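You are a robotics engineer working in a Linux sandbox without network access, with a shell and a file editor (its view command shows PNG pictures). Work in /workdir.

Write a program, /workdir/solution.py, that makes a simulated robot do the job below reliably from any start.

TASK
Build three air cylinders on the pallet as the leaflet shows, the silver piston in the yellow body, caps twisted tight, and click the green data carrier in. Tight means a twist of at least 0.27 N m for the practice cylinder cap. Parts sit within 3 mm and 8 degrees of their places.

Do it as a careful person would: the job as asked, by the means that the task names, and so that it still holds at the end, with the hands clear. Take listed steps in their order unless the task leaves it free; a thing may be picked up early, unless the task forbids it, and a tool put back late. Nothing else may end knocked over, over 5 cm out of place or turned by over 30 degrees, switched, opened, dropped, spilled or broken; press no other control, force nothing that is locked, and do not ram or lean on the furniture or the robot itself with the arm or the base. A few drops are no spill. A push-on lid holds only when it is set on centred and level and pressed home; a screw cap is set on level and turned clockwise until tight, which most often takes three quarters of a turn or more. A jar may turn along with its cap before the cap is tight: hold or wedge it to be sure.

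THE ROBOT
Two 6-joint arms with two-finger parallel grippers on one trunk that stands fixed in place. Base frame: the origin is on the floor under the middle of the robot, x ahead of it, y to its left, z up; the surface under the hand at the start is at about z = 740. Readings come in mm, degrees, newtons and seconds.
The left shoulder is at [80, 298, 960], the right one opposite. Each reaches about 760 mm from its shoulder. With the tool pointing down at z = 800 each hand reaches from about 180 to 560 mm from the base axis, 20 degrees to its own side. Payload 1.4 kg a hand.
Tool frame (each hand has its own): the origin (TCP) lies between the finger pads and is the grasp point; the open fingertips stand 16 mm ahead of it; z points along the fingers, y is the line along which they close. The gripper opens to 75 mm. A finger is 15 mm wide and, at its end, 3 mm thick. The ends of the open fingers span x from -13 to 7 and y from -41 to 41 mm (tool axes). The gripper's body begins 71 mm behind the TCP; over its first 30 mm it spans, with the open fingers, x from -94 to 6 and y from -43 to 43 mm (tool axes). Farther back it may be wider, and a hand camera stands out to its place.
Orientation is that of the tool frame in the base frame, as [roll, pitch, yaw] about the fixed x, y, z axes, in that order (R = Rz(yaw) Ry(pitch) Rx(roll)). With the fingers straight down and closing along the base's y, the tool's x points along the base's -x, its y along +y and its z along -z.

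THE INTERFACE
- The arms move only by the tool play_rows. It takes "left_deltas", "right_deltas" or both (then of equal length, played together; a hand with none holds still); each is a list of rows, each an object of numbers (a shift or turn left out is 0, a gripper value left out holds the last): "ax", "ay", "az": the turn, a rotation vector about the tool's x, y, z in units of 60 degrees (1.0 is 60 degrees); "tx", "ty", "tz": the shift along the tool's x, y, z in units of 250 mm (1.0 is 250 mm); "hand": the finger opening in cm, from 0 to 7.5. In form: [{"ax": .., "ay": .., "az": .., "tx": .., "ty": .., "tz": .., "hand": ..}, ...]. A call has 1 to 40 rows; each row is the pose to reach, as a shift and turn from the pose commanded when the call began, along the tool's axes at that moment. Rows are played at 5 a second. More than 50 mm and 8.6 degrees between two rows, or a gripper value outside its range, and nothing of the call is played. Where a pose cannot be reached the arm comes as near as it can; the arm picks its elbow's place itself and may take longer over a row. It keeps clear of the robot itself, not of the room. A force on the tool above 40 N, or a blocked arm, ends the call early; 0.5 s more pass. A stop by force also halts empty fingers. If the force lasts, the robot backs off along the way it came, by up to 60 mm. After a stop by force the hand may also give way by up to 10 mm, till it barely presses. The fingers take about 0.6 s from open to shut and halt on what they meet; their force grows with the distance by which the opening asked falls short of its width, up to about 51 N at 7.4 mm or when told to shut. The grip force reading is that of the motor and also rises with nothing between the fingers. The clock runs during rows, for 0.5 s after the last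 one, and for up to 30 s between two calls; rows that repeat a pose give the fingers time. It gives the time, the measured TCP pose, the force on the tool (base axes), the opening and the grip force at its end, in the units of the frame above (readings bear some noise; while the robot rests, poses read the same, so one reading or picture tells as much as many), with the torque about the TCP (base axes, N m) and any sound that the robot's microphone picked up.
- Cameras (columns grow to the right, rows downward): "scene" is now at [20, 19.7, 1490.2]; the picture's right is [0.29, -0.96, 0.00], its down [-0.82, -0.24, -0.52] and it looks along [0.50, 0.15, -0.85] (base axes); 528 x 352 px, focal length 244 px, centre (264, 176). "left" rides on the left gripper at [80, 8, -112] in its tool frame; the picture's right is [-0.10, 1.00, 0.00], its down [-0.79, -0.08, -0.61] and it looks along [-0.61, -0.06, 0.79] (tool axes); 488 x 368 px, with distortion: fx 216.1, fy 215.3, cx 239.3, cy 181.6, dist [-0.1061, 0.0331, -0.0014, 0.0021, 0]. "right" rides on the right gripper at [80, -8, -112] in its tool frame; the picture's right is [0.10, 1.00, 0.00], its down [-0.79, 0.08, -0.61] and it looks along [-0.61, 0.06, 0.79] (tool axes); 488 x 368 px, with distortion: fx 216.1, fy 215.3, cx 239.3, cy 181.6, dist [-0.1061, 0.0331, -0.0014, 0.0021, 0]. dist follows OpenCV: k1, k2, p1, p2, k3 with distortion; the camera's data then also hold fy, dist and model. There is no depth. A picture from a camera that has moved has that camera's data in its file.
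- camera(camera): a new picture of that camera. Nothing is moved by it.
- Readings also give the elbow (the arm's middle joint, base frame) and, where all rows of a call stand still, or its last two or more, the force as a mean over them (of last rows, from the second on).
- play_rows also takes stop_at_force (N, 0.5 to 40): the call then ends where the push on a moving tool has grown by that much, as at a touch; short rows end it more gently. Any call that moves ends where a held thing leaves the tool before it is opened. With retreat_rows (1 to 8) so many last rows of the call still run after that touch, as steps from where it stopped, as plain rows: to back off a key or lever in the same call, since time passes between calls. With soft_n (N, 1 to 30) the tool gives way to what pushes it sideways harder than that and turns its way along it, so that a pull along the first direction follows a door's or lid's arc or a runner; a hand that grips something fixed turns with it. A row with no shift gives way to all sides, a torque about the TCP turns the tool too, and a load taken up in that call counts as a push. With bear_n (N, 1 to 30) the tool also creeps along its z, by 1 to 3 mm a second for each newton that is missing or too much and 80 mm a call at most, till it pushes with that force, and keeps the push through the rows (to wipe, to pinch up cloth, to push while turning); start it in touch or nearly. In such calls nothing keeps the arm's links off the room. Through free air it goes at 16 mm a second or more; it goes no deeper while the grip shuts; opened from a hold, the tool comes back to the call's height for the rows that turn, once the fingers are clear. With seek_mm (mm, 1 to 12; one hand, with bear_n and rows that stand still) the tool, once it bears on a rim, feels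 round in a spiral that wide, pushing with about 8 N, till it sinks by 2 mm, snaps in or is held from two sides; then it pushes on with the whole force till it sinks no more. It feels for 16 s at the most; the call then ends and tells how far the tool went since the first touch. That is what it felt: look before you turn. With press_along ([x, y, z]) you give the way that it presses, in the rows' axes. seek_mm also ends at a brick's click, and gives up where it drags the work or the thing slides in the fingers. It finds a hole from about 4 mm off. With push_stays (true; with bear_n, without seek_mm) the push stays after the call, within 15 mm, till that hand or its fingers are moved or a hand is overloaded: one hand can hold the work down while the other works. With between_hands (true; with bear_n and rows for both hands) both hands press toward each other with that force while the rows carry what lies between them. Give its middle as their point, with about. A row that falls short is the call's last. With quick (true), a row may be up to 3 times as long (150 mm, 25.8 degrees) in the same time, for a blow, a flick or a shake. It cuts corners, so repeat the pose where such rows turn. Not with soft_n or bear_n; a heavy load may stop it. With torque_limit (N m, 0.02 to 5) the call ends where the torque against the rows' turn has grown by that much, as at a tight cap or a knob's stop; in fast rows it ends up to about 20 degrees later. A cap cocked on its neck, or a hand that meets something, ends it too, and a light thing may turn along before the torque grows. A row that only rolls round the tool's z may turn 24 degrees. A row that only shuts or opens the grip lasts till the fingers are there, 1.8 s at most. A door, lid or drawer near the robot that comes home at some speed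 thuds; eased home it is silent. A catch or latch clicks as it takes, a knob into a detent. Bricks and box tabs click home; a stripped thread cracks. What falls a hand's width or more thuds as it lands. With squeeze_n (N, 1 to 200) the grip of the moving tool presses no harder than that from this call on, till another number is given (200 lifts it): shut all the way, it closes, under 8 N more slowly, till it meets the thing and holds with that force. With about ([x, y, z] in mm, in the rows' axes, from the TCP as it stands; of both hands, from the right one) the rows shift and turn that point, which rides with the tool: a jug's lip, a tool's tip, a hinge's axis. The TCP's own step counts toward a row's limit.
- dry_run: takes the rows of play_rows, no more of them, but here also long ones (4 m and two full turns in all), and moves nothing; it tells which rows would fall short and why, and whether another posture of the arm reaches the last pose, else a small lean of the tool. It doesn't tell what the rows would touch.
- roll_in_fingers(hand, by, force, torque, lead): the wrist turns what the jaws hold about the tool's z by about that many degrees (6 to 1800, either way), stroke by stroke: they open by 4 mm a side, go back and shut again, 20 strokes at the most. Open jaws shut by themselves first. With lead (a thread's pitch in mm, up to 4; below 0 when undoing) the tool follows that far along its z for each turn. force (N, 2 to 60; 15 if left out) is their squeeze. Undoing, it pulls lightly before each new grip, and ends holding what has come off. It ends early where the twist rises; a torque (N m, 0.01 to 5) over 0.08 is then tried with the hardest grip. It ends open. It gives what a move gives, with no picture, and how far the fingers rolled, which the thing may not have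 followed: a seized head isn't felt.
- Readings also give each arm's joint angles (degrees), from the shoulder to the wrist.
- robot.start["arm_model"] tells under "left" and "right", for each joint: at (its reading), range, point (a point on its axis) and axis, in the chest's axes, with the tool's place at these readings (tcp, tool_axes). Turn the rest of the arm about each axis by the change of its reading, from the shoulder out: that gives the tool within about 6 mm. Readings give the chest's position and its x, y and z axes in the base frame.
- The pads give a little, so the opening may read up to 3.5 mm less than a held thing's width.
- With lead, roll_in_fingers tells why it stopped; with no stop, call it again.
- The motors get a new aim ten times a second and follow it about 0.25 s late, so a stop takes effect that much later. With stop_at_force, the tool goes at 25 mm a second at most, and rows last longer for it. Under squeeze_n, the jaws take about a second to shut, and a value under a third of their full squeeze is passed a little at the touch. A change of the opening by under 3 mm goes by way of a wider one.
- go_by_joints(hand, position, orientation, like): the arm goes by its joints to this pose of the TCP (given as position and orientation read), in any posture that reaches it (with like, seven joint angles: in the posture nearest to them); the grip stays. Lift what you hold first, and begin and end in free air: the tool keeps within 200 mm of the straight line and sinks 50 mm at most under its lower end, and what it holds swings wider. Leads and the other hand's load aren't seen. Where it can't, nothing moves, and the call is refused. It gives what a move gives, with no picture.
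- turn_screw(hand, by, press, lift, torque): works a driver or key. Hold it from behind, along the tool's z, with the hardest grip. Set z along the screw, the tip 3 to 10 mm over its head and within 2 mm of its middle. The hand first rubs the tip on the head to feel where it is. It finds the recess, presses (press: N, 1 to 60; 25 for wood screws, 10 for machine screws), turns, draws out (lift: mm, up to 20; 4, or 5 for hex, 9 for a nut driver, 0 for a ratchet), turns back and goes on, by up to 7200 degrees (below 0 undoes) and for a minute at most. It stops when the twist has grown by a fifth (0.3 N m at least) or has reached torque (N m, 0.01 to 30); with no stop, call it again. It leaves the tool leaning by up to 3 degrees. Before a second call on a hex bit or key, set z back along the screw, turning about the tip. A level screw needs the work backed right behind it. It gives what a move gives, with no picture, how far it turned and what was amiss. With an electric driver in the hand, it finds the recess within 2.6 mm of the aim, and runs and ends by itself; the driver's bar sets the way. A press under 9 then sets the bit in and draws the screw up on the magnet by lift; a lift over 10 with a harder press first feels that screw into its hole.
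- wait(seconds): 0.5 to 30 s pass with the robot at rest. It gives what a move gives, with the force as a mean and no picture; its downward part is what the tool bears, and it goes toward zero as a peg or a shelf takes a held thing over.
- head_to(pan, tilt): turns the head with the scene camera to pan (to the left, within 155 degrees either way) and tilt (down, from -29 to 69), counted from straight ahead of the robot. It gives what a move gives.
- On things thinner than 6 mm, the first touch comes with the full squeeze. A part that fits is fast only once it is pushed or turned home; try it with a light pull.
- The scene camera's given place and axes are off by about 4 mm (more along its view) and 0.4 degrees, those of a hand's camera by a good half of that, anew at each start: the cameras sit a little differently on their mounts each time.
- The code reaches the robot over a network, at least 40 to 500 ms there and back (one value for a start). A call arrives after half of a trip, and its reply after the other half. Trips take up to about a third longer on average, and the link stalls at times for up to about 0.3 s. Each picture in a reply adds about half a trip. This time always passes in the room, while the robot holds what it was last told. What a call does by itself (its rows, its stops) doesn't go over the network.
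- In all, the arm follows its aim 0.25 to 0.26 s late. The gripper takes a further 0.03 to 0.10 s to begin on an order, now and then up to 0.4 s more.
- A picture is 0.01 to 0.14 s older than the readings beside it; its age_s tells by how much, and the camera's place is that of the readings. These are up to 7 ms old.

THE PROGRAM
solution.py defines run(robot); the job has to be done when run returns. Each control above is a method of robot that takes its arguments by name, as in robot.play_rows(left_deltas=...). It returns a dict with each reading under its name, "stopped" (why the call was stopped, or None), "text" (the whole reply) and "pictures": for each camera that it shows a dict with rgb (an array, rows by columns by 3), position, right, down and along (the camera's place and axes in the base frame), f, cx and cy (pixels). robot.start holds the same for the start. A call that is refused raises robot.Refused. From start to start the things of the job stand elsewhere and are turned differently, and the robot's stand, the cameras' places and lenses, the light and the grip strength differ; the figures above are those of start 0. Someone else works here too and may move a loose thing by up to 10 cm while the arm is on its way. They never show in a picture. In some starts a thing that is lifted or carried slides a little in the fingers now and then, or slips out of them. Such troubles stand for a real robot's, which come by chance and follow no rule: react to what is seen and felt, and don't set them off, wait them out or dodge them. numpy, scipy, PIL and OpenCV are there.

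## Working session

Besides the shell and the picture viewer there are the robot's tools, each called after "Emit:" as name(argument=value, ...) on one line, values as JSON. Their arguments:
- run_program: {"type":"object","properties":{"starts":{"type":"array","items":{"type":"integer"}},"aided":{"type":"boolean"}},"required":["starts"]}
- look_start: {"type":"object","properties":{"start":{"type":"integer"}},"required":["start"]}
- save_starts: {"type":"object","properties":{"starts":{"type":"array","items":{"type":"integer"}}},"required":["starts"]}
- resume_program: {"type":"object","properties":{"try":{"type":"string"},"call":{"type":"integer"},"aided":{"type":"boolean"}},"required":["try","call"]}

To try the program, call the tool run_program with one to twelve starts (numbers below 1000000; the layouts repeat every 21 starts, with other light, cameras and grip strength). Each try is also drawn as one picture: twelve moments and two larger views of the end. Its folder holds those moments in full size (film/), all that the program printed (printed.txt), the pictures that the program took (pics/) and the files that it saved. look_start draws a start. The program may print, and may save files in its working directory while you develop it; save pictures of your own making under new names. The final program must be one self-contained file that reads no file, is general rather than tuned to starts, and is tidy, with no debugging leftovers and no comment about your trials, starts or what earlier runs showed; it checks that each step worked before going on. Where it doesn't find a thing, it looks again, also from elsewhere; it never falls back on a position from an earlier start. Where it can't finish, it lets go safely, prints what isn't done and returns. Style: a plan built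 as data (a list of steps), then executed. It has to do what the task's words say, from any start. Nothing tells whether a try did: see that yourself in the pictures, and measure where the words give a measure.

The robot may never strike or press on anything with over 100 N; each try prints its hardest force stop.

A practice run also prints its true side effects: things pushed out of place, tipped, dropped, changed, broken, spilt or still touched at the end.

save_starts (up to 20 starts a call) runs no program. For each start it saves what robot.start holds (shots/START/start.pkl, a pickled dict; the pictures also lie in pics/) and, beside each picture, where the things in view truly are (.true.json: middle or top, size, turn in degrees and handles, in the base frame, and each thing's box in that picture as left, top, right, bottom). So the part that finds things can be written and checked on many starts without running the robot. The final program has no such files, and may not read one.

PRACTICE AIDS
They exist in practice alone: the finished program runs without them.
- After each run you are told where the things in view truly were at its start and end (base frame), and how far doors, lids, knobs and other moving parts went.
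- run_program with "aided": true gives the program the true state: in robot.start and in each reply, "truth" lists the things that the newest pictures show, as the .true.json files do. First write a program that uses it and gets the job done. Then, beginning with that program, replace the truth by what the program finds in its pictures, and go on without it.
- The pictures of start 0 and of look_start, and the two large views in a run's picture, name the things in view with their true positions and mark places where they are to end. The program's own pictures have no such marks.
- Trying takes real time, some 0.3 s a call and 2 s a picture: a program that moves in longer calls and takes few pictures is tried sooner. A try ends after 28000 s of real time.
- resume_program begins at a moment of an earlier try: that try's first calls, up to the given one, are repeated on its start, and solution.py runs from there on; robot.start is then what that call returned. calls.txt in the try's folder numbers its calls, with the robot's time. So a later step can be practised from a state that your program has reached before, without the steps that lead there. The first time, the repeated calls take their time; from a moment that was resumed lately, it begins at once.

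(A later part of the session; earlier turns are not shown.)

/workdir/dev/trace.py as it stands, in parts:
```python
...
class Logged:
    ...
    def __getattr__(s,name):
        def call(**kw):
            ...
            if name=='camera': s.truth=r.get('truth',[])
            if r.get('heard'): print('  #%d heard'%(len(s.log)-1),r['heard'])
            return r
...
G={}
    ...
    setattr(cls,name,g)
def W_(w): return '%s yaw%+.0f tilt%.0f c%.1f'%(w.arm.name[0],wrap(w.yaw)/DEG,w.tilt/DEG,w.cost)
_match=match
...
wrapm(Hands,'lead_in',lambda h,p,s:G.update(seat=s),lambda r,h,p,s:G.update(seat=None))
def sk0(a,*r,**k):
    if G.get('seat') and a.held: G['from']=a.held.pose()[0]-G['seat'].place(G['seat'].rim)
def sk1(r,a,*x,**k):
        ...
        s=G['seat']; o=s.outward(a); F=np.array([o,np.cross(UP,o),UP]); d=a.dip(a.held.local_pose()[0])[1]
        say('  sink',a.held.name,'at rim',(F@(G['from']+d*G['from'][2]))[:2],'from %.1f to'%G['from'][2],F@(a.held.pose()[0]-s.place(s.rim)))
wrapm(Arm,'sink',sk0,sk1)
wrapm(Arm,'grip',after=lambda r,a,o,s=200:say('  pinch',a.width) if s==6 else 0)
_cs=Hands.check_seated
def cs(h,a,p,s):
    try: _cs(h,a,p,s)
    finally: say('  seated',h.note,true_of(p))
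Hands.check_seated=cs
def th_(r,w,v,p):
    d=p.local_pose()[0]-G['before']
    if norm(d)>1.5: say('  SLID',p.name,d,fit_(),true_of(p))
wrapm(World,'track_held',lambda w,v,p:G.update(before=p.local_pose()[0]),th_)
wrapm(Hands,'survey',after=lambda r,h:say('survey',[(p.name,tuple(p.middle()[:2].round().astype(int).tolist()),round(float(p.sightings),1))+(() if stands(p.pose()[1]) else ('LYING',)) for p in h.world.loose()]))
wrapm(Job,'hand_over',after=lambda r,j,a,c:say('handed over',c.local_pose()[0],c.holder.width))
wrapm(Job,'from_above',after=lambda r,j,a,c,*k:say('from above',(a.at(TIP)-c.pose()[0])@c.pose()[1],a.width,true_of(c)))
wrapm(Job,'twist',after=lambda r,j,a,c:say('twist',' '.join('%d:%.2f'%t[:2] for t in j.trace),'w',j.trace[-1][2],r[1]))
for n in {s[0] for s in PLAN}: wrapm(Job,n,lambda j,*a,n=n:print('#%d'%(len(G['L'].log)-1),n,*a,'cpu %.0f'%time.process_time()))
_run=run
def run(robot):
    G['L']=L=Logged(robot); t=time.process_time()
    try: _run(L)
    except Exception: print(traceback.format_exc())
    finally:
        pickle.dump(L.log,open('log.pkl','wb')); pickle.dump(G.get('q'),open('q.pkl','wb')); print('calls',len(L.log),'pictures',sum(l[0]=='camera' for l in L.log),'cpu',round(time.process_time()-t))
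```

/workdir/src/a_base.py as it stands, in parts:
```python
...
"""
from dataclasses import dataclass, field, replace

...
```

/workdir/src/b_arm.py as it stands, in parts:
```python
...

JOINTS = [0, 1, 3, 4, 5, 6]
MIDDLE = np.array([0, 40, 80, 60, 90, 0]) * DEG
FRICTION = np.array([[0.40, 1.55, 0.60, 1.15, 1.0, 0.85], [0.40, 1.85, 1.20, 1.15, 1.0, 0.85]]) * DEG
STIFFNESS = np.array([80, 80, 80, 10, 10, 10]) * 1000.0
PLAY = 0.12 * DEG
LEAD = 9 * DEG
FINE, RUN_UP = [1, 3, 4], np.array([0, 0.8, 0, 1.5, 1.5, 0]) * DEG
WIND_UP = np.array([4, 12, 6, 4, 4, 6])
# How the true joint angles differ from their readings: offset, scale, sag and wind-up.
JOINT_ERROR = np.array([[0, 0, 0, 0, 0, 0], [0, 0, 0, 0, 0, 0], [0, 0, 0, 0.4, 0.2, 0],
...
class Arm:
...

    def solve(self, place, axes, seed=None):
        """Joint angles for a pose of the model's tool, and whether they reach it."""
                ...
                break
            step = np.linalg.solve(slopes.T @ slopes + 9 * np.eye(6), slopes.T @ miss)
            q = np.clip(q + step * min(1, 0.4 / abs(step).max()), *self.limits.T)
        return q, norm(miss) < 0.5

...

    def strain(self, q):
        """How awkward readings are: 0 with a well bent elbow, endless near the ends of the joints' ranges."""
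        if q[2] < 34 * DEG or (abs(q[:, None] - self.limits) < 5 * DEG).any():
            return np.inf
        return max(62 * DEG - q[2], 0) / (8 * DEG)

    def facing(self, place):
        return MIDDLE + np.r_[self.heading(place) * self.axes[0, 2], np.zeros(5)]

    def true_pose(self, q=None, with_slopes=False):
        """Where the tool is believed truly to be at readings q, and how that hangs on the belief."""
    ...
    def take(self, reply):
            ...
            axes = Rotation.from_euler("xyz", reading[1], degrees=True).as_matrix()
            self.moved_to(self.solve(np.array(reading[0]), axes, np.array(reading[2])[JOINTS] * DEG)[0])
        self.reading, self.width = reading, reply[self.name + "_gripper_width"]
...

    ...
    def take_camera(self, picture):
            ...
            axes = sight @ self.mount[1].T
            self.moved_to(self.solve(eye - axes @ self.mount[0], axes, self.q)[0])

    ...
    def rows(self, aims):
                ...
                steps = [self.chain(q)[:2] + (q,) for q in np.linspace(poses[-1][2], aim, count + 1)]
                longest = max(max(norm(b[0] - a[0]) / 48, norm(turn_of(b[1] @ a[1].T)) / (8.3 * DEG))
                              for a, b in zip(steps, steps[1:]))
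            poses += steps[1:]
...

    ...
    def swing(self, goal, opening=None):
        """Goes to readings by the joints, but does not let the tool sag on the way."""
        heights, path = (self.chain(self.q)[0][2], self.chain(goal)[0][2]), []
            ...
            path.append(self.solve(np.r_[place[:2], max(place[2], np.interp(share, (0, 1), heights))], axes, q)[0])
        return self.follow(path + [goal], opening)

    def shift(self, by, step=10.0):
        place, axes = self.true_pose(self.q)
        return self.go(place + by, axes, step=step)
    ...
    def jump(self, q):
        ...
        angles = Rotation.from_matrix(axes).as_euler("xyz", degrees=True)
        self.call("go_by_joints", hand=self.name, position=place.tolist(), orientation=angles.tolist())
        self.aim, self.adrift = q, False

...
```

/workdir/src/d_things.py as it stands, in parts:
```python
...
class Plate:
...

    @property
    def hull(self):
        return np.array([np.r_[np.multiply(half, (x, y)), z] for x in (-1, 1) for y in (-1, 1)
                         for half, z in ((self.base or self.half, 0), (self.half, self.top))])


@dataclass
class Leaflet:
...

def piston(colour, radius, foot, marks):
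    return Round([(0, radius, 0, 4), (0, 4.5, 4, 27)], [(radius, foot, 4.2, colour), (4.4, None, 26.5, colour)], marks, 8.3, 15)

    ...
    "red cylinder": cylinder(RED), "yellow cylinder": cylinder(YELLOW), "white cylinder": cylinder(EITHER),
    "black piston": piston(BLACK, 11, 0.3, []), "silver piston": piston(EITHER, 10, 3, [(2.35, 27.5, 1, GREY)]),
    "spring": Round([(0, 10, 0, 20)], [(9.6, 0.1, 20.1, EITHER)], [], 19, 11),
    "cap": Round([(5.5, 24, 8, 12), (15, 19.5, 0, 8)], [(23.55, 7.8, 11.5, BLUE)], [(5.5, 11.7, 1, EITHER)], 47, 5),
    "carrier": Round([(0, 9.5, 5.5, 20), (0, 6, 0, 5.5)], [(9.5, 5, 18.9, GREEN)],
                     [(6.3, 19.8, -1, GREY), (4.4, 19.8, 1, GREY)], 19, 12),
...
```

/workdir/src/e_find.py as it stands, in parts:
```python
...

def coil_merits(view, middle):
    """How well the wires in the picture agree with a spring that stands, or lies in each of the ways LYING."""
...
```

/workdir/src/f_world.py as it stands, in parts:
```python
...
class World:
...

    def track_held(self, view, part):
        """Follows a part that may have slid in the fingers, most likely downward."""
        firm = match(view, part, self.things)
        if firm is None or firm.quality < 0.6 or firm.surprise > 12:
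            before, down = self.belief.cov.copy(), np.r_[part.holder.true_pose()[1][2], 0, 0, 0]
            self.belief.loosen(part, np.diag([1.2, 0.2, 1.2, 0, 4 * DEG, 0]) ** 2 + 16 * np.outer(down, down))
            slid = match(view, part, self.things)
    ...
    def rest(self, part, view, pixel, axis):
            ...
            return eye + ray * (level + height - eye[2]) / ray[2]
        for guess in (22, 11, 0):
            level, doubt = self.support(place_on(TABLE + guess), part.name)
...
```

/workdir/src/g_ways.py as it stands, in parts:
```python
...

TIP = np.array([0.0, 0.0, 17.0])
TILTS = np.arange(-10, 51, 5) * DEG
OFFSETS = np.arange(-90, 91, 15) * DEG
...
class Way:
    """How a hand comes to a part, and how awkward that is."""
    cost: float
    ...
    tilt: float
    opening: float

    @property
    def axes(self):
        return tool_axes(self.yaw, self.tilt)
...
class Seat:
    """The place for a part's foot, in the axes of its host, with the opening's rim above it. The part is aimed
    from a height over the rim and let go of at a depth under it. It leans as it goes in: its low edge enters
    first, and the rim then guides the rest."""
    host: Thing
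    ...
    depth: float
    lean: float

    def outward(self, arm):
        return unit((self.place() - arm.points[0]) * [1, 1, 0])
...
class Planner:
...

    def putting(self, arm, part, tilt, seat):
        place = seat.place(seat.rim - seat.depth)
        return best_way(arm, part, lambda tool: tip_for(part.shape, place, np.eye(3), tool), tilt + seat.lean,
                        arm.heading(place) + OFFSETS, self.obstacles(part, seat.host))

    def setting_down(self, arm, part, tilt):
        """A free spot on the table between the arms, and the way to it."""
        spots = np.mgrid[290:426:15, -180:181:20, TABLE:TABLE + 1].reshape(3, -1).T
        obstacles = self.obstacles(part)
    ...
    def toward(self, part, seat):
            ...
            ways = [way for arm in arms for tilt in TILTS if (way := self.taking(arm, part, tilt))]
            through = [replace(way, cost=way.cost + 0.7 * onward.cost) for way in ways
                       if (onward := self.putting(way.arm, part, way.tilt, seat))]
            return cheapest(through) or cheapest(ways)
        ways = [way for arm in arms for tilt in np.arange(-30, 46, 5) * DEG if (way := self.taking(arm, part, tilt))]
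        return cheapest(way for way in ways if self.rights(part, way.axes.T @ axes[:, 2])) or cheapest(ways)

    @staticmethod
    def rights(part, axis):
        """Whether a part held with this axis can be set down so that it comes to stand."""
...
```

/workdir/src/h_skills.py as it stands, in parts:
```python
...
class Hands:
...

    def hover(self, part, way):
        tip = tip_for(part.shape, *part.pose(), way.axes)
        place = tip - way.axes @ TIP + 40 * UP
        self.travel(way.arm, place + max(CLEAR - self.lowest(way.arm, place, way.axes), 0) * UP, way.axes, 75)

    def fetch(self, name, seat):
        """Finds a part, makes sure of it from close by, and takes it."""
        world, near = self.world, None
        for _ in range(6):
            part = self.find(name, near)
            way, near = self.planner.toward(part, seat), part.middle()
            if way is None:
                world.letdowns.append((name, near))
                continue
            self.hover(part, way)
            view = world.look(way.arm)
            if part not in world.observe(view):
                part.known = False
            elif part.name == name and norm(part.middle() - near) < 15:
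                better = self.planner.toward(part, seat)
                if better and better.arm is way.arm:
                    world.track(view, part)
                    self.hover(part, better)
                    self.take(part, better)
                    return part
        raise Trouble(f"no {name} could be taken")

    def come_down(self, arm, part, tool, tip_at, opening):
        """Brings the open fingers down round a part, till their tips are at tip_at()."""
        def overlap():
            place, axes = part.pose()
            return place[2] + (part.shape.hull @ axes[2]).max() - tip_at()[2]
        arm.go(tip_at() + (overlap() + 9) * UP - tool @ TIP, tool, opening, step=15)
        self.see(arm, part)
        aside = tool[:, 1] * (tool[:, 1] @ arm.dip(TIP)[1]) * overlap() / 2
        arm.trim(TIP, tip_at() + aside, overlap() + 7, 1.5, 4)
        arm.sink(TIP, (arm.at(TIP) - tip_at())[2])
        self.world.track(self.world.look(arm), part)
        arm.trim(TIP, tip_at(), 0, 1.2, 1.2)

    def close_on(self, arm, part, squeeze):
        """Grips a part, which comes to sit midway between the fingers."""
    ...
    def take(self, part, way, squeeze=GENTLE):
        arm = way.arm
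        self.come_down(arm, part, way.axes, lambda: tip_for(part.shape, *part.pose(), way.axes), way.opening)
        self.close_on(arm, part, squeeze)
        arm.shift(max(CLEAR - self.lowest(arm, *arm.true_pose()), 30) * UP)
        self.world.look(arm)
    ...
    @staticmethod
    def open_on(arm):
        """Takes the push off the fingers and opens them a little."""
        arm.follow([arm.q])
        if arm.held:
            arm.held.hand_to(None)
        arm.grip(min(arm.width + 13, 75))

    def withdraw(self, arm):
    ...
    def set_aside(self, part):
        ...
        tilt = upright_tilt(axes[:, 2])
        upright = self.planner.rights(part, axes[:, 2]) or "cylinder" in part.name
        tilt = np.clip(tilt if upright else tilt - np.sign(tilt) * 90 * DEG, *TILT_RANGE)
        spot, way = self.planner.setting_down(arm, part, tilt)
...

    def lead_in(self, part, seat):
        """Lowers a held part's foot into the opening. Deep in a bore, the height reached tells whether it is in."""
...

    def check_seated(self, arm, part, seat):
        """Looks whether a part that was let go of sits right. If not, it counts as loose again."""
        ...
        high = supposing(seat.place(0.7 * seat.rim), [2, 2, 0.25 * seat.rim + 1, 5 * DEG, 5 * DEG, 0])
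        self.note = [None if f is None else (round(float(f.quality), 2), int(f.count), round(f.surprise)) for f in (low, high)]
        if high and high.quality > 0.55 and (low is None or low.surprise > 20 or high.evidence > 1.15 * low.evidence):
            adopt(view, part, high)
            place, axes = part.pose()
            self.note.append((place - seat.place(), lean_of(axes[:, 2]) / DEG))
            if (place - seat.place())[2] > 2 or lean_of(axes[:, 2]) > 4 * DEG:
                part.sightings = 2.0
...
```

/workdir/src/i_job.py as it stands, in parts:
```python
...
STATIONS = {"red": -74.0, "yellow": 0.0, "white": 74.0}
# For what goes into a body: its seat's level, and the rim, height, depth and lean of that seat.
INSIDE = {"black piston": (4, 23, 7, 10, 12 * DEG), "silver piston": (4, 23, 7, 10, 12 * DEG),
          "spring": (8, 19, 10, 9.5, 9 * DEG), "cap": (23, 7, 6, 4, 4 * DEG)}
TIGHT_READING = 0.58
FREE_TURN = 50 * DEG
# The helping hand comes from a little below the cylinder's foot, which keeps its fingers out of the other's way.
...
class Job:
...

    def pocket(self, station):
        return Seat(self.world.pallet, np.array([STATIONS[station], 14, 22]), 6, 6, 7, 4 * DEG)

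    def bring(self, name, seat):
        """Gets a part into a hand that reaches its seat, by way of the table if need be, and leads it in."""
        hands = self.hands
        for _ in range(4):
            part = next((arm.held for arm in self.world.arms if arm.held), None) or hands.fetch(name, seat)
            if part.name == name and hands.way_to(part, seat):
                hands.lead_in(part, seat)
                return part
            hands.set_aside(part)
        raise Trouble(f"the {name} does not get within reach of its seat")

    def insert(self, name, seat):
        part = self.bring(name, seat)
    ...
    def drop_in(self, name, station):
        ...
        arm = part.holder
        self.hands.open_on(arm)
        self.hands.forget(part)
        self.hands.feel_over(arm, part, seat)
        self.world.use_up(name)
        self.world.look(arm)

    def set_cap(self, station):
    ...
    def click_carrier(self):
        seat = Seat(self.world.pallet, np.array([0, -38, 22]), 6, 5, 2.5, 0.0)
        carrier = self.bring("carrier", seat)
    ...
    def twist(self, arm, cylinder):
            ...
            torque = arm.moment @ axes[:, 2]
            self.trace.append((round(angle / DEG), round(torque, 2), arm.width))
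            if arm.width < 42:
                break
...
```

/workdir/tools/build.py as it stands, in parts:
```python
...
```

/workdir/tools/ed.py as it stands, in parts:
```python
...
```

```bash
cd /workdir && cp -r src src_032 && cat > tmp/ed1.py <<'E'
import sys; sys.path.insert(0,'/workdir/tools')
from ed import Ed
e=Ed('a_base'); e.rep("from dataclasses import","from contextlib import suppress\nfrom dataclasses import"); e.save()

e=Ed('b_arm')
e.rep("LEAD = 9 * DEG\n","LEAD = 9 * DEG\n# The elbow is kept bent by this much: nearer to straight, small moves of the tool take large ones of the joints.\nBENT = 31 * DEG\n")
e.rep('''    def solve(self, place, axes, seed=None):''','''    def solve(self, place, axes, seed=None, bent=BENT):''')
e.rep('''            step = np.linalg.solve(slopes.T @ slopes + 9 * np.eye(6), slopes.T @ miss)
''','''            matrix, pull = slopes.T @ slopes + 9 * np.eye(6), slopes.T @ miss
            if q[2] + np.linalg.solve(matrix, pull)[2] < bent:
                matrix[2], pull[2] = np.eye(6)[2], bent - q[2]
            step = np.linalg.solve(matrix, pull)
''')
e.between('''    def strain(self, q):''','''    def facing(self''','''    def strain(self, q):
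        """How awkward readings are: the elbow nearly straight, or shoulder and wrist moving the fingertips alike.
        It is endless near the ends of the joints' ranges."""
        _, axes, slopes = self.jacobian(q)
        freedom = abs(np.linalg.det(unit(carried(slopes, axes @ TIP)[:3, FINE].T)))
        if q[2] < BENT + 3 * DEG or freedom < 0.25 or (abs(q[:, None] - self.limits) < 5 * DEG).any():
            return np.inf
        return max(62 * DEG - q[2], 0) / (8 * DEG) + 8 * max(0.65 - freedom, 0)

''')
e.rep("JOINTS = [0, 1, 3, 4, 5, 6]\n","JOINTS = [0, 1, 3, 4, 5, 6]\nTIP = np.array([0.0, 0.0, 17.0])\n")
e.rep("np.array(reading[2])[JOINTS] * DEG)[0])","np.array(reading[2])[JOINTS] * DEG, 0)[0])")
e.rep("self.moved_to(self.solve(eye - axes @ self.mount[0], axes, self.q)[0])","self.moved_to(self.solve(eye - axes @ self.mount[0], axes, self.q, 0)[0])")
e.rep('''                longest = max(max(norm(b[0] - a[0]) / 48, norm(turn_of(b[1] @ a[1].T)) / (8.3 * DEG))
                              for a, b in zip(steps, steps[1:]))''','''                longest = max(max(norm(b[0] - a[0]) / 48, norm(turn_of(b[1] @ a[1].T)) / (8.3 * DEG), abs(b[2] - a[2])[2] / (6 * DEG))
                              for a, b in zip(steps, steps[1:]))''')
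e.rep('''        """Goes to readings by the joints, but does not let the tool sag on the way."""''','''        """Goes to readings by the joints, but does not let the tool sag on the way. Small errors in the
        command add up from call to call, so it is then given anew."""''')
e.rep('''        return self.follow(path + [goal], opening)
''','''        self.follow(path + [goal], opening)
        with suppress(Trouble):
            self.jump(self.aim)
''')
e.rep('''        self.call("go_by_joints", hand=self.name, position=place.tolist(), orientation=angles.tolist())
''','''        self.call("go_by_joints", hand=self.name, position=place.tolist(), orientation=angles.tolist(),
                  like=np.insert(q / DEG, 2, 0).tolist())
''')
e.save()

e=Ed('d_things')
e.rep("def piston(colour, radius, foot, marks):\n    return Round([(0, radius, 0, 4), (0, 4.5, 4, 27)], [(radius, foot, 4.2, colour),","def piston(colour, radius, foot, marks):\n    return Round([(0, radius, 0, 4), (0, 4.5, 4, 27)], [(radius, foot, 4.3, colour),")
e.rep("piston(EITHER, 10, 3, [","piston(EITHER, 9.9, 4.3, [")
e.rep("[(9.5, 5, 18.9, GREEN)]","[(9.5, 5, 18.9, GREEN - 0.6 * GREY)]")
e.save()

e=Ed('f_world')
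e.rep('''        """Follows a part that may have slid in the fingers, most likely downward."""
        firm = match(view, part, self.things)
        if firm is None or firm.quality < 0.6 or firm.surprise > 12:''','''        """Follows a part that may have slid in the fingers, most likely downward. One coil of a spring looks like the next."""
        firm = match(view, part, self.things)
        if part.name != "spring" and (firm is None or firm.quality < 0.6 or firm.surprise > 12):''')
e.rep("np.diag([1.2, 0.2, 1.2, 0, 4 * DEG, 0]) ** 2","np.diag([2, 0.2, 2, 0, 4 * DEG, 0]) ** 2")
e.rep("        for guess in (22, 11, 0):",'        for guess in (22, 11, 0) if part.name == "cap" else (0, 11, 22):')
e.save()

e=Ed('g_ways')
e.rep("TIP = np.array([0.0, 0.0, 17.0])\n","")
e.rep('''    """How a hand comes to a part, and how awkward that is."""''','''    """How a hand comes to a part, how awkward that is, and whether the part can then go straight to its seat."""''')
e.rep("    opening: float\n\n    @property","    opening: float\n    through: bool = False\n\n    @property")
e.rep('''    from a height over the rim and let go of at a depth under it. It leans as it goes in: its low edge enters
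    first, and the rim then guides the rest."""''','''    from a height over the rim, off the middle by shift, and let go of at a depth under the rim. It leans toward
    the shoulder as it goes in: its low edge enters first, and the rim then guides the rest."""''')
e.rep("    lean: float\n","    lean: float\n    shift: float\n")
e.between('''    def putting(self''','''    def setting_down''','''    def putting(self, arm, part, tilt, seat):
        """The more the hand tilts, the less exactly its camera sees where a slim part's foot is."""
        place = seat.place(seat.rim - seat.depth)
        way = best_way(arm, part, lambda tool: tip_for(part.shape, place, np.eye(3), tool), tilt + seat.lean,
                       arm.heading(place) + OFFSETS, self.obstacles(part, seat.host))
        return way and replace(way, cost=way.cost + part.shape.slim * max(tilt / DEG - 18, 0) / 1.5)

''')
e.rep('''            through = [replace(way, cost=way.cost + 0.7 * onward.cost) for way in ways
                       if (onward := self.putting(way.arm, part, way.tilt, seat))]
            return cheapest(through) or cheapest(ways)
''','''            through = [replace(way, cost=way.cost + 0.7 * onward.cost - (30 if part.handled else 5), through=True)
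                       for way in ways if (onward := self.putting(way.arm, part, way.tilt, seat))]
            return cheapest(through + ways)
''')
e.save()

e=Ed('d_things')
e.rep('''    @property
    def top(self):
        return max(tube[3]''','''    @property
    def slim(self):
        return self.radius < 12

    @property
    def top(self):
        return max(tube[3]''')
e.save()

e=Ed('h_skills')
e.between('''    def hover(self''','''    def close_on''','''    def hover(self, part, way):
        """Takes the open hand over a part, high enough for its camera to see the part past other things."""
        place = tip_for(part.shape, *part.pose(), way.axes) - way.axes @ TIP + 40 * UP
        place += max(CLEAR - self.lowest(way.arm, place, way.axes), 0) * UP
        for _ in range(3):
            sight = np.linspace(part.middle() - 4 * UP, place + way.axes @ way.arm.mount[0], 40)
            place += 15 * UP * any(thing.gap(sight).min() < 3 for thing in self.planner.obstacles(part))
        self.travel(way.arm, place, way.axes, 75)

    def fetch(self, name, seat):
        """Finds a part, makes sure of it from close by, and takes it. If that grip will not do for its seat,
        the part is set down within easy reach and taken again."""
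        world, near = self.world, None
        for _ in range(9):
            part = self.find(name, near)
            way, near = self.planner.toward(part, seat), part.middle()
            if way is None:
                world.letdowns.append((name, near))
                continue
            self.hover(part, way)
            view = world.look(way.arm)
            if part not in world.observe(view):
                part.known = False
            elif part.name == name and norm(part.middle() - near) < 15:
                better = self.planner.toward(part, seat)
                if better and better.arm is way.arm:
                    world.track(view, part)
                    self.take(part, better)
                    if better.through:
                        return part
                    self.set_aside(part)
        raise Trouble(f"no {name} could be taken")

    def come_down(self, part, way):
        """Brings the open fingers down round a part. Something else may hide the part from the camera by then."""
        def tip():
            return tip_for(part.shape, *part.pose(), way.axes)

        def overlap():
            place, axes = part.pose()
            return place[2] + (part.shape.hull @ axes[2]).max() - tip()[2]

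        arm, world = way.arm, self.world
        arm.go(tip() + (overlap() + 9) * UP - way.axes @ TIP, way.axes, way.opening, step=15)
        view = world.look(arm)
        if not world.track(view, part) and world.in_view(view, part):
            raise Trouble(f"the {part.name} is not where it was")
        aside = way.axes[:, 1] * (way.axes[:, 1] @ arm.dip(TIP)[1]) * overlap() / 2
        arm.trim(TIP, tip() + aside, overlap() + 7, 1.5, 4)
        arm.sink(TIP, (arm.at(TIP) - tip())[2])
        for _ in range(2):
            world.track(world.look(arm), part)
            before = arm.q
            arm.trim(TIP, tip(), 0, 1.4, 1.4)
            if arm.q is before:
                break

''')
e.rep('''        arm = way.arm
        self.come_down(arm, part, way.axes, lambda: tip_for(part.shape, *part.pose(), way.axes), way.opening)
''','''        arm = way.arm
        self.hover(part, way)
        self.come_down(part, way)
''')
e.rep('''    def open_on(arm):
        """Takes the push off the fingers and opens them a little."""
        arm.follow([arm.q])
        if arm.held:
            arm.held.hand_to(None)
        arm.grip(min(arm.width + 13, 75))
''','''    def open_on(arm, by=13):
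        """Takes the push off the fingers and opens them a little."""
        arm.follow([arm.q])
        arm.held.hand_to(None)
        arm.grip(arm.width + by)
''')
e.rep('''        upright = self.planner.rights(part, axes[:, 2]) or "cylinder" in part.name
''','''        upright = self.planner.rights(part, axes[:, 2])
''')
e.between('''    def lead_in(self''','''    def check_seated''','''    def aim(self, part, seat, yaw, shift):
        """Brings a held part to where sinking takes its foot through the opening, outward of the middle by shift."""
        def target():
            return seat.place(seat.rim) + shift * seat.outward(arm)

        arm = part.holder
        arm.go(*self.over(part, target() + (seat.height + 2) * UP, yaw, seat.axis(arm)), step=10)
        for attempt in range(4):
            self.see(arm, seat.host, at_load=not part.shape.slim)
            before = arm.q
            miss = arm.trim(part.local_pose()[0], target(), seat.height, 0.45 + 0.15 * attempt, 2.2)
            if arm.q is before:
                break
        if miss > 1.5:
            raise Trouble(f"the {part.name} does not come over its seat")

    def lead_in(self, part, seat):
        """Lowers a held part's foot into the opening. In a deep bore, the height reached tells whether it is in,
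        or else which of its edges has met something."""
        def height():
            return (part.pose()[0] - seat.place(seat.rim))[2]

        arm, yaw, shift = part.holder, self.carry_to(part, seat), seat.shift
        edge = part.shape.radius * np.sin(seat.lean)
        for _ in range(3):
            self.aim(part, seat, yaw, shift)
            for extra in (0.0, 0.5 * DEG):
                arm.sink(part.local_pose()[0], height() + seat.depth, load=np.zeros(6), extra=extra)
                if seat.rim < 10 or height() < -edge - 2:
                    return
                if height() > 0.5:
                    break
            shift += 1.1 if abs(height() - edge) < 1.7 else -1.1
        raise Trouble(f"the {part.name} does not go into the {seat.host.name}")

    def feel_over(self, arm, part, seat):
        """Shuts the fingers just over a body, and then looks into its bore. A part that sticks out is pinched
        upright, from changing sides, till it drops in."""
        def tip():
            return seat.host.pose()[0] + (seat.host.shape.top + 6 + 6 * norm(tool[:2, 2])) * UP

        tool, unseen = arm.true_pose(arm.q)[1], 0
        for turn in np.array([45, -45, 0, 45, -45, 0]) * DEG:
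            arm.go(tip() - tool @ TIP, tool, step=10)
            arm.trim(TIP, tip(), 0, 2, 1.5)
            arm.grip(0, 6)
            empty = arm.width < 3
            arm.grip(arm.width + 8)
            self.withdraw(arm)
            arm.grip(60)
            view = self.world.look(arm)
            if empty and self.world.track(view, seat.host) and in_bore(view, seat.host, part.name):
                return
            unseen += empty
            if unseen == 3:
                break
            yaws = arm.heading(tip()) + turn * np.array([1, 0.7, 0.4])
            way = cheapest(best_way(arm, part, lambda _: tip(), tilt, yaws[k:k + 1], self.planner.obstacles(part, seat.host))
                           for k in range(3) for tilt in TILTS[2::2])
            tool = way.axes if way else tool
            self.travel(arm, tip() + 25 * UP - tool @ TIP, tool)
        raise Trouble(f"the {part.name} does not sit in the {seat.host.name}")

''')
e.rep('''        self.note = [None if f is None else (round(float(f.quality), 2), int(f.count), round(f.surprise)) for f in (low, high)]
''','')
e.rep('''            self.note.append((place - seat.place(), lean_of(axes[:, 2]) / DEG))
''','')
e.rep('''    @staticmethod
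    def forget(part):''','''    def empty(self, but=()):
        """Sets down what the hands hold."""
        for arm in self.world.arms:
            if arm.held and arm.held not in but:
                self.set_aside(arm.held)

    @staticmethod
    def forget(part):''')
e.save()

e=Ed('f_world')
e.rep('''    def track_held(self''','''    def in_view(self, view, thing):
        """Whether most of a thing would show in a picture."""
        place, axes, _ = view.relative(thing)
        return len(visible_edges(view, thing, place, axes, self.things).points) > 0.6 * len(thing.shape.edges(-place @ axes).points)

    def track_held(self''')
e.save()

e=Ed('e_find')
e.rep('''def coil_merits(''','''def in_bore(view, host, name):
    """Whether the colours in a body's bore are those of a piston's rod, or of a spring beside the rod."""
    def colour(points):
        return sample(view.image, view.pixels(np.array(points) @ axes.T + place)).mean(0)

    place, axes, _ = view.relative(host)
    near = 4.5 * unit(-place @ axes * [1, 1, 0])
    rod, beside = (colour([near + z * UP + y * np.cross(UP, unit(near)) for z in (25, 26.5, 28) for y in across])
                   / colour(ring(26.5 * UP, 13, 24, 1, GREY).points).max() for across in ((-2, 0, 2), (-8, 8)))
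    if name == "spring":
        return beside[2] > (0.44 if host.name == "white body" else 0.15)
    return rod[0] < 0.17 if name == "black piston" else rod[2] > 0.1


def coil_merits(''')
e.save()

e=Ed('i_job')
e.between('# For what goes into a body','TIGHT_READING','''# For what goes into a body: its seat's level, and the rim, height, depth, lean and shift of that seat.
# A spring is aimed short, since its foot passes the rod's top before the arm's arc has brought it to the rim.
INSIDE = {"black piston": (4, 23, 7, 9, 12 * DEG, 0.7), "silver piston": (4, 23, 7, 9, 12 * DEG, 0.7),
          "spring": (8, 19, 10, 8.5, 9 * DEG, -1.0), "cap": (23, 7, 6, 4, 4 * DEG, 0.2)}
''')
e.rep("6, 6, 7, 4 * DEG)","6, 6, 7, 4 * DEG, 0.2)")
e.rep("6, 5, 2.5, 0.0)","6, 5, 2.5, 0.0, 0.0)")
e.between('''    def bring(self''','''    def insert''','''    def bring(self, name, seat):
        """Gets a part into a hand that reaches its seat, and leads it in."""
        hands = self.hands
        part = next((arm.held for arm in self.world.arms if arm.held), None)
        if part is None or not hands.way_to(part, seat):
            hands.empty()
            part = hands.fetch(name, seat)
        hands.lead_in(part, seat)
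        return part

''')
e.rep("        self.hands.open_on(arm)\n","        self.hands.open_on(arm, 8)\n")
e.rep("        self.world.use_up(name)\n        self.world.look(arm)\n","        self.world.use_up(name)\n")
e.rep("            self.trace.append((round(angle / DEG), round(torque, 2), arm.width))\n","")
e.rep("            self.trace = []\n","")
e.between('def run(robot):',None,'''def run(robot):
    job, steps = Job(robot), list(PLAN)
    while steps and job.carry_out(*steps[0]):
        steps.pop(0)
    job.clear_away()
    for step in steps:
        print("Not done:", *step)
''')
e.rep('''    def pocket(self, station):''','''    def carry_out(self, action, *details):
        """Tries a step till it works. Before each new try the hands put down what they hold, which may have
        shifted in the fingers; now and then all is looked at afresh."""
        for attempt in range(ATTEMPTS):
            try:
                if attempt:
                    self.hands.empty(but=self.bodies.values())
                if attempt in (2, 4) and not any(arm.held for arm in self.world.arms):
                    self.world.start_afresh()
                    self.look_around()
                getattr(self, action)(*details)
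                return True
            except Trouble as trouble:
                print(action, *details, "-", trouble)
                self.hands.recover()
        return False

    def clear_away(self):
        """Lets go of everything and takes the hands out of the way."""
        for arm in self.world.arms * 2:
            try:
                self.hands.empty()
                self.hands.park(arm)
            except Trouble as trouble:
                print("While clearing away,", trouble)
                self.hands.recover()

    def pocket(self, station):''')
e.rep("TIGHT_READING = 0.58\n","ATTEMPTS = 6\nTIGHT_READING = 0.58\n")
e.save()

e=Ed('/workdir/dev/trace.py')
e.between("_cs=Hands.check_seated","def th_(","""_cs=Hands.check_seated
def cs(h,a,p,s):
    try: _cs(h,a,p,s)
    finally: say('  seated',true_of(p))
Hands.check_seated=cs
_ib=in_bore
def in_bore(v,h,n):
    def tr(f,ev,arg):
        if ev=='return' and f.f_code.co_name=='in_bore': G['bore']=f.f_locals['rod'],f.f_locals['beside']
    sys.setprofile(tr); r=_ib(v,h,n); sys.setprofile(None); pl,ax,_=v.relative(h); eye=-pl@ax
    say('  bore',h.name,n,r,'rod %.2f %.2f beside %.2f el %.0f'%(G['bore'][0][0],G['bore'][0][2],G['bore'][1][2],np.arctan2(eye[2]-28,norm(eye[:2]))/DEG)); return r
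""")
e.rep("wrapm(Job,'twist',after=lambda r,j,a,c:say('twist',' '.join('%d:%.2f'%t[:2] for t in j.trace),'w',j.trace[-1][2],r[1]))",
"""def fo_(r,a,*x,**k):
    if G.get('twist') is not None: G['twist'].append('%.2f'%(a.moment@G['axis']))
wrapm(Arm,'follow',after=fo_)
wrapm(Job,'twist',lambda j,a,c:G.update(twist=[],axis=c.pose()[1][:,2]),lambda r,j,a,c:(say('twist',*G['twist'],'w',a.width,'free %.0f'%(r[0]/DEG),r[1]),G.update(twist=None)))""")
e.rep("def sk0(a,*r,**k):\n    if G.get('seat') and a.held: G['from']=a.held.pose()[0]-G['seat'].place(G['seat'].rim)","""def err_(th):
    n=th.name.replace('cylinder','body'); c=[t for t in G['L'].truth if short(t['name'])==n]
    m=th.pose()[0]+th.pose()[1][:,2]*(15 if 'cyl' in th.name else th.shape.top/2)
    return min((m-t['centre'] for t in c),key=norm,default=np.full(3,np.nan))
def sk0(a,*r,**k):
    if G.get('seat') and a.held: G['from']=a.held.pose()[0]-G['seat'].place(G['seat'].rim); G['err']=err_(a.held)-err_(G['seat'].host)""")
e.rep("F@(a.held.pose()[0]-s.place(s.rim)))","F@(a.held.pose()[0]-s.place(s.rim)),*(() if k.get('extra') else ('err',F@G['err'])))")
e.rep("            if r.get('heard'):","            if 'short' in r.get('text','') or 'near' in r.get('text',''): print('  #%d TEXT'%(len(s.log)-1),r['text'][:200].replace('\\n',' | '))\n            if r.get('heard'):")
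e.rep("w.tilt/DEG,w.cost)","w.tilt/DEG,w.cost)+('' if w.through else ' ASIDE')")
e.save()
E
python tmp/ed1.py && cat > dev/e17.py <<'E'
def click(self):
    seat = Seat(self.world.pallet, np.array([0, -38, 22]), 6, 5, 2.5, 0.0, 0.0)
    carrier = self.hands.fetch('carrier', seat); arm=carrier.holder
    a=robot_seed[0]*2.4; off=np.array([np.cos(a),np.sin(a),0])*1.8
    seat.spot=seat.spot+off
    self.hands.lead_in(carrier, seat)
    seat.spot=seat.spot-off
    arm.grip(0, FIRM)
    say('before',carrier.pose()[0]-seat.place(6))
    down=-arm.true_pose()[1][2]
    r=arm.call('play_rows',**{arm.name+'_deltas':[{'tx':0}]*3},bear_n=15,seek_mm=4,press_along=down.tolist())
    say('seek',r['text'][:420].replace('\n',' | '),r.get('heard'),[ (k,r[k]) for k in r if not any(s in k for s in ('left_','right_','chest','truth','pictures','text','head'))])
    say('after',carrier.pose()[0]-seat.place(6),r[arm.name+'_contact_force'])
    self.world.look(arm); say(true_of(carrier))
    arm.call('play_rows',**{arm.name+'_deltas':[{'tx':0,'hand':3.5}]*3})
    carrier.hand_to(None)
    arm.jump(arm.q+arm.pulling(0)); self.hands.withdraw(arm); self.world.look(arm); say(true_of(carrier))
Job.click=click
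PLAN=[('look_around',),('click',)]
robot_seed=[0]
_run2=run
def run(robot):
    robot_seed[0]=robot.start['left_position'][0]*10; _run2(robot)
E
python tools/build.py trace e17
```

```text
(no output)
```

```bash
cd /workdir; ls; ls dev tools src; wc -l src/*; cat dev/e17.py
```

```text
dev
pics
runs
shots
solution.py
src
src_032
start0
tmp
tools
dev:
aid.py
e1.py
e10.py
e11.py
e12.py
e13.py
e14.py
e15.py
e16.py
e17.py
e2.py
e3.py
e4.py
e5.py
e6.py
e7.py
e8.py
e9.py
exp1.py
log.py
short.py
trace.py

src:
a_base.py
b_arm.py
c_view.py
d_things.py
e_find.py
f_world.py
g_ways.py
h_skills.py
i_job.py

tools:
ba.py
base.py
build.py
cam.py
drift.py
ed.py
edge.py
gather.py
jl.py
kin.py
lay.py
lay2.py
off.py
plot.py
ps.py
rep.py
rp.py
sheet.py
   129 src/a_base.py
   307 src/b_arm.py
   230 src/c_view.py
   275 src/d_things.py
   150 src/e_find.py
   256 src/f_world.py
   150 src/g_ways.py
   375 src/h_skills.py
   263 src/i_job.py
  2135 total
def click(self):
    seat = Seat(self.world.pallet, np.array([0, -38, 22]), 6, 5, 2.5, 0.0, 0.0)
    carrier = self.hands.fetch('carrier', seat); arm=carrier.holder
    a=robot_seed[0]*2.4; off=np.array([np.cos(a),np.sin(a),0])*1.8
    seat.spot=seat.spot+off
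    self.hands.lead_in(carrier, seat)
    seat.spot=seat.spot-off
    arm.grip(0, FIRM)
    say('before',carrier.pose()[0]-seat.place(6))
    down=-arm.true_pose()[1][2]
    r=arm.call('play_rows',**{arm.name+'_deltas':[{'tx':0}]*3},bear_n=15,seek_mm=4,press_along=down.tolist())
    say('seek',r['text'][:420].replace('\n',' | '),r.get('heard'),[ (k,r[k]) for k in r if not any(s in k for s in ('left_','right_','chest','truth','pictures','text','head'))])
    say('after',carrier.pose()[0]-seat.place(6),r[arm.name+'_contact_force'])
    self.world.look(arm); say(true_of(carrier))
    arm.call('play_rows',**{arm.name+'_deltas':[{'tx':0,'hand':3.5}]*3})
    carrier.hand_to(None)
    arm.jump(arm.q+arm.pulling(0)); self.hands.withdraw(arm); self.world.look(arm); say(true_of(carrier))
Job.click=click
PLAN=[('look_around',),('click',)]
robot_seed=[0]
_run2=run
def run(robot):
    robot_seed[0]=robot.start['left_position'][0]*10; _run2(robot)
```

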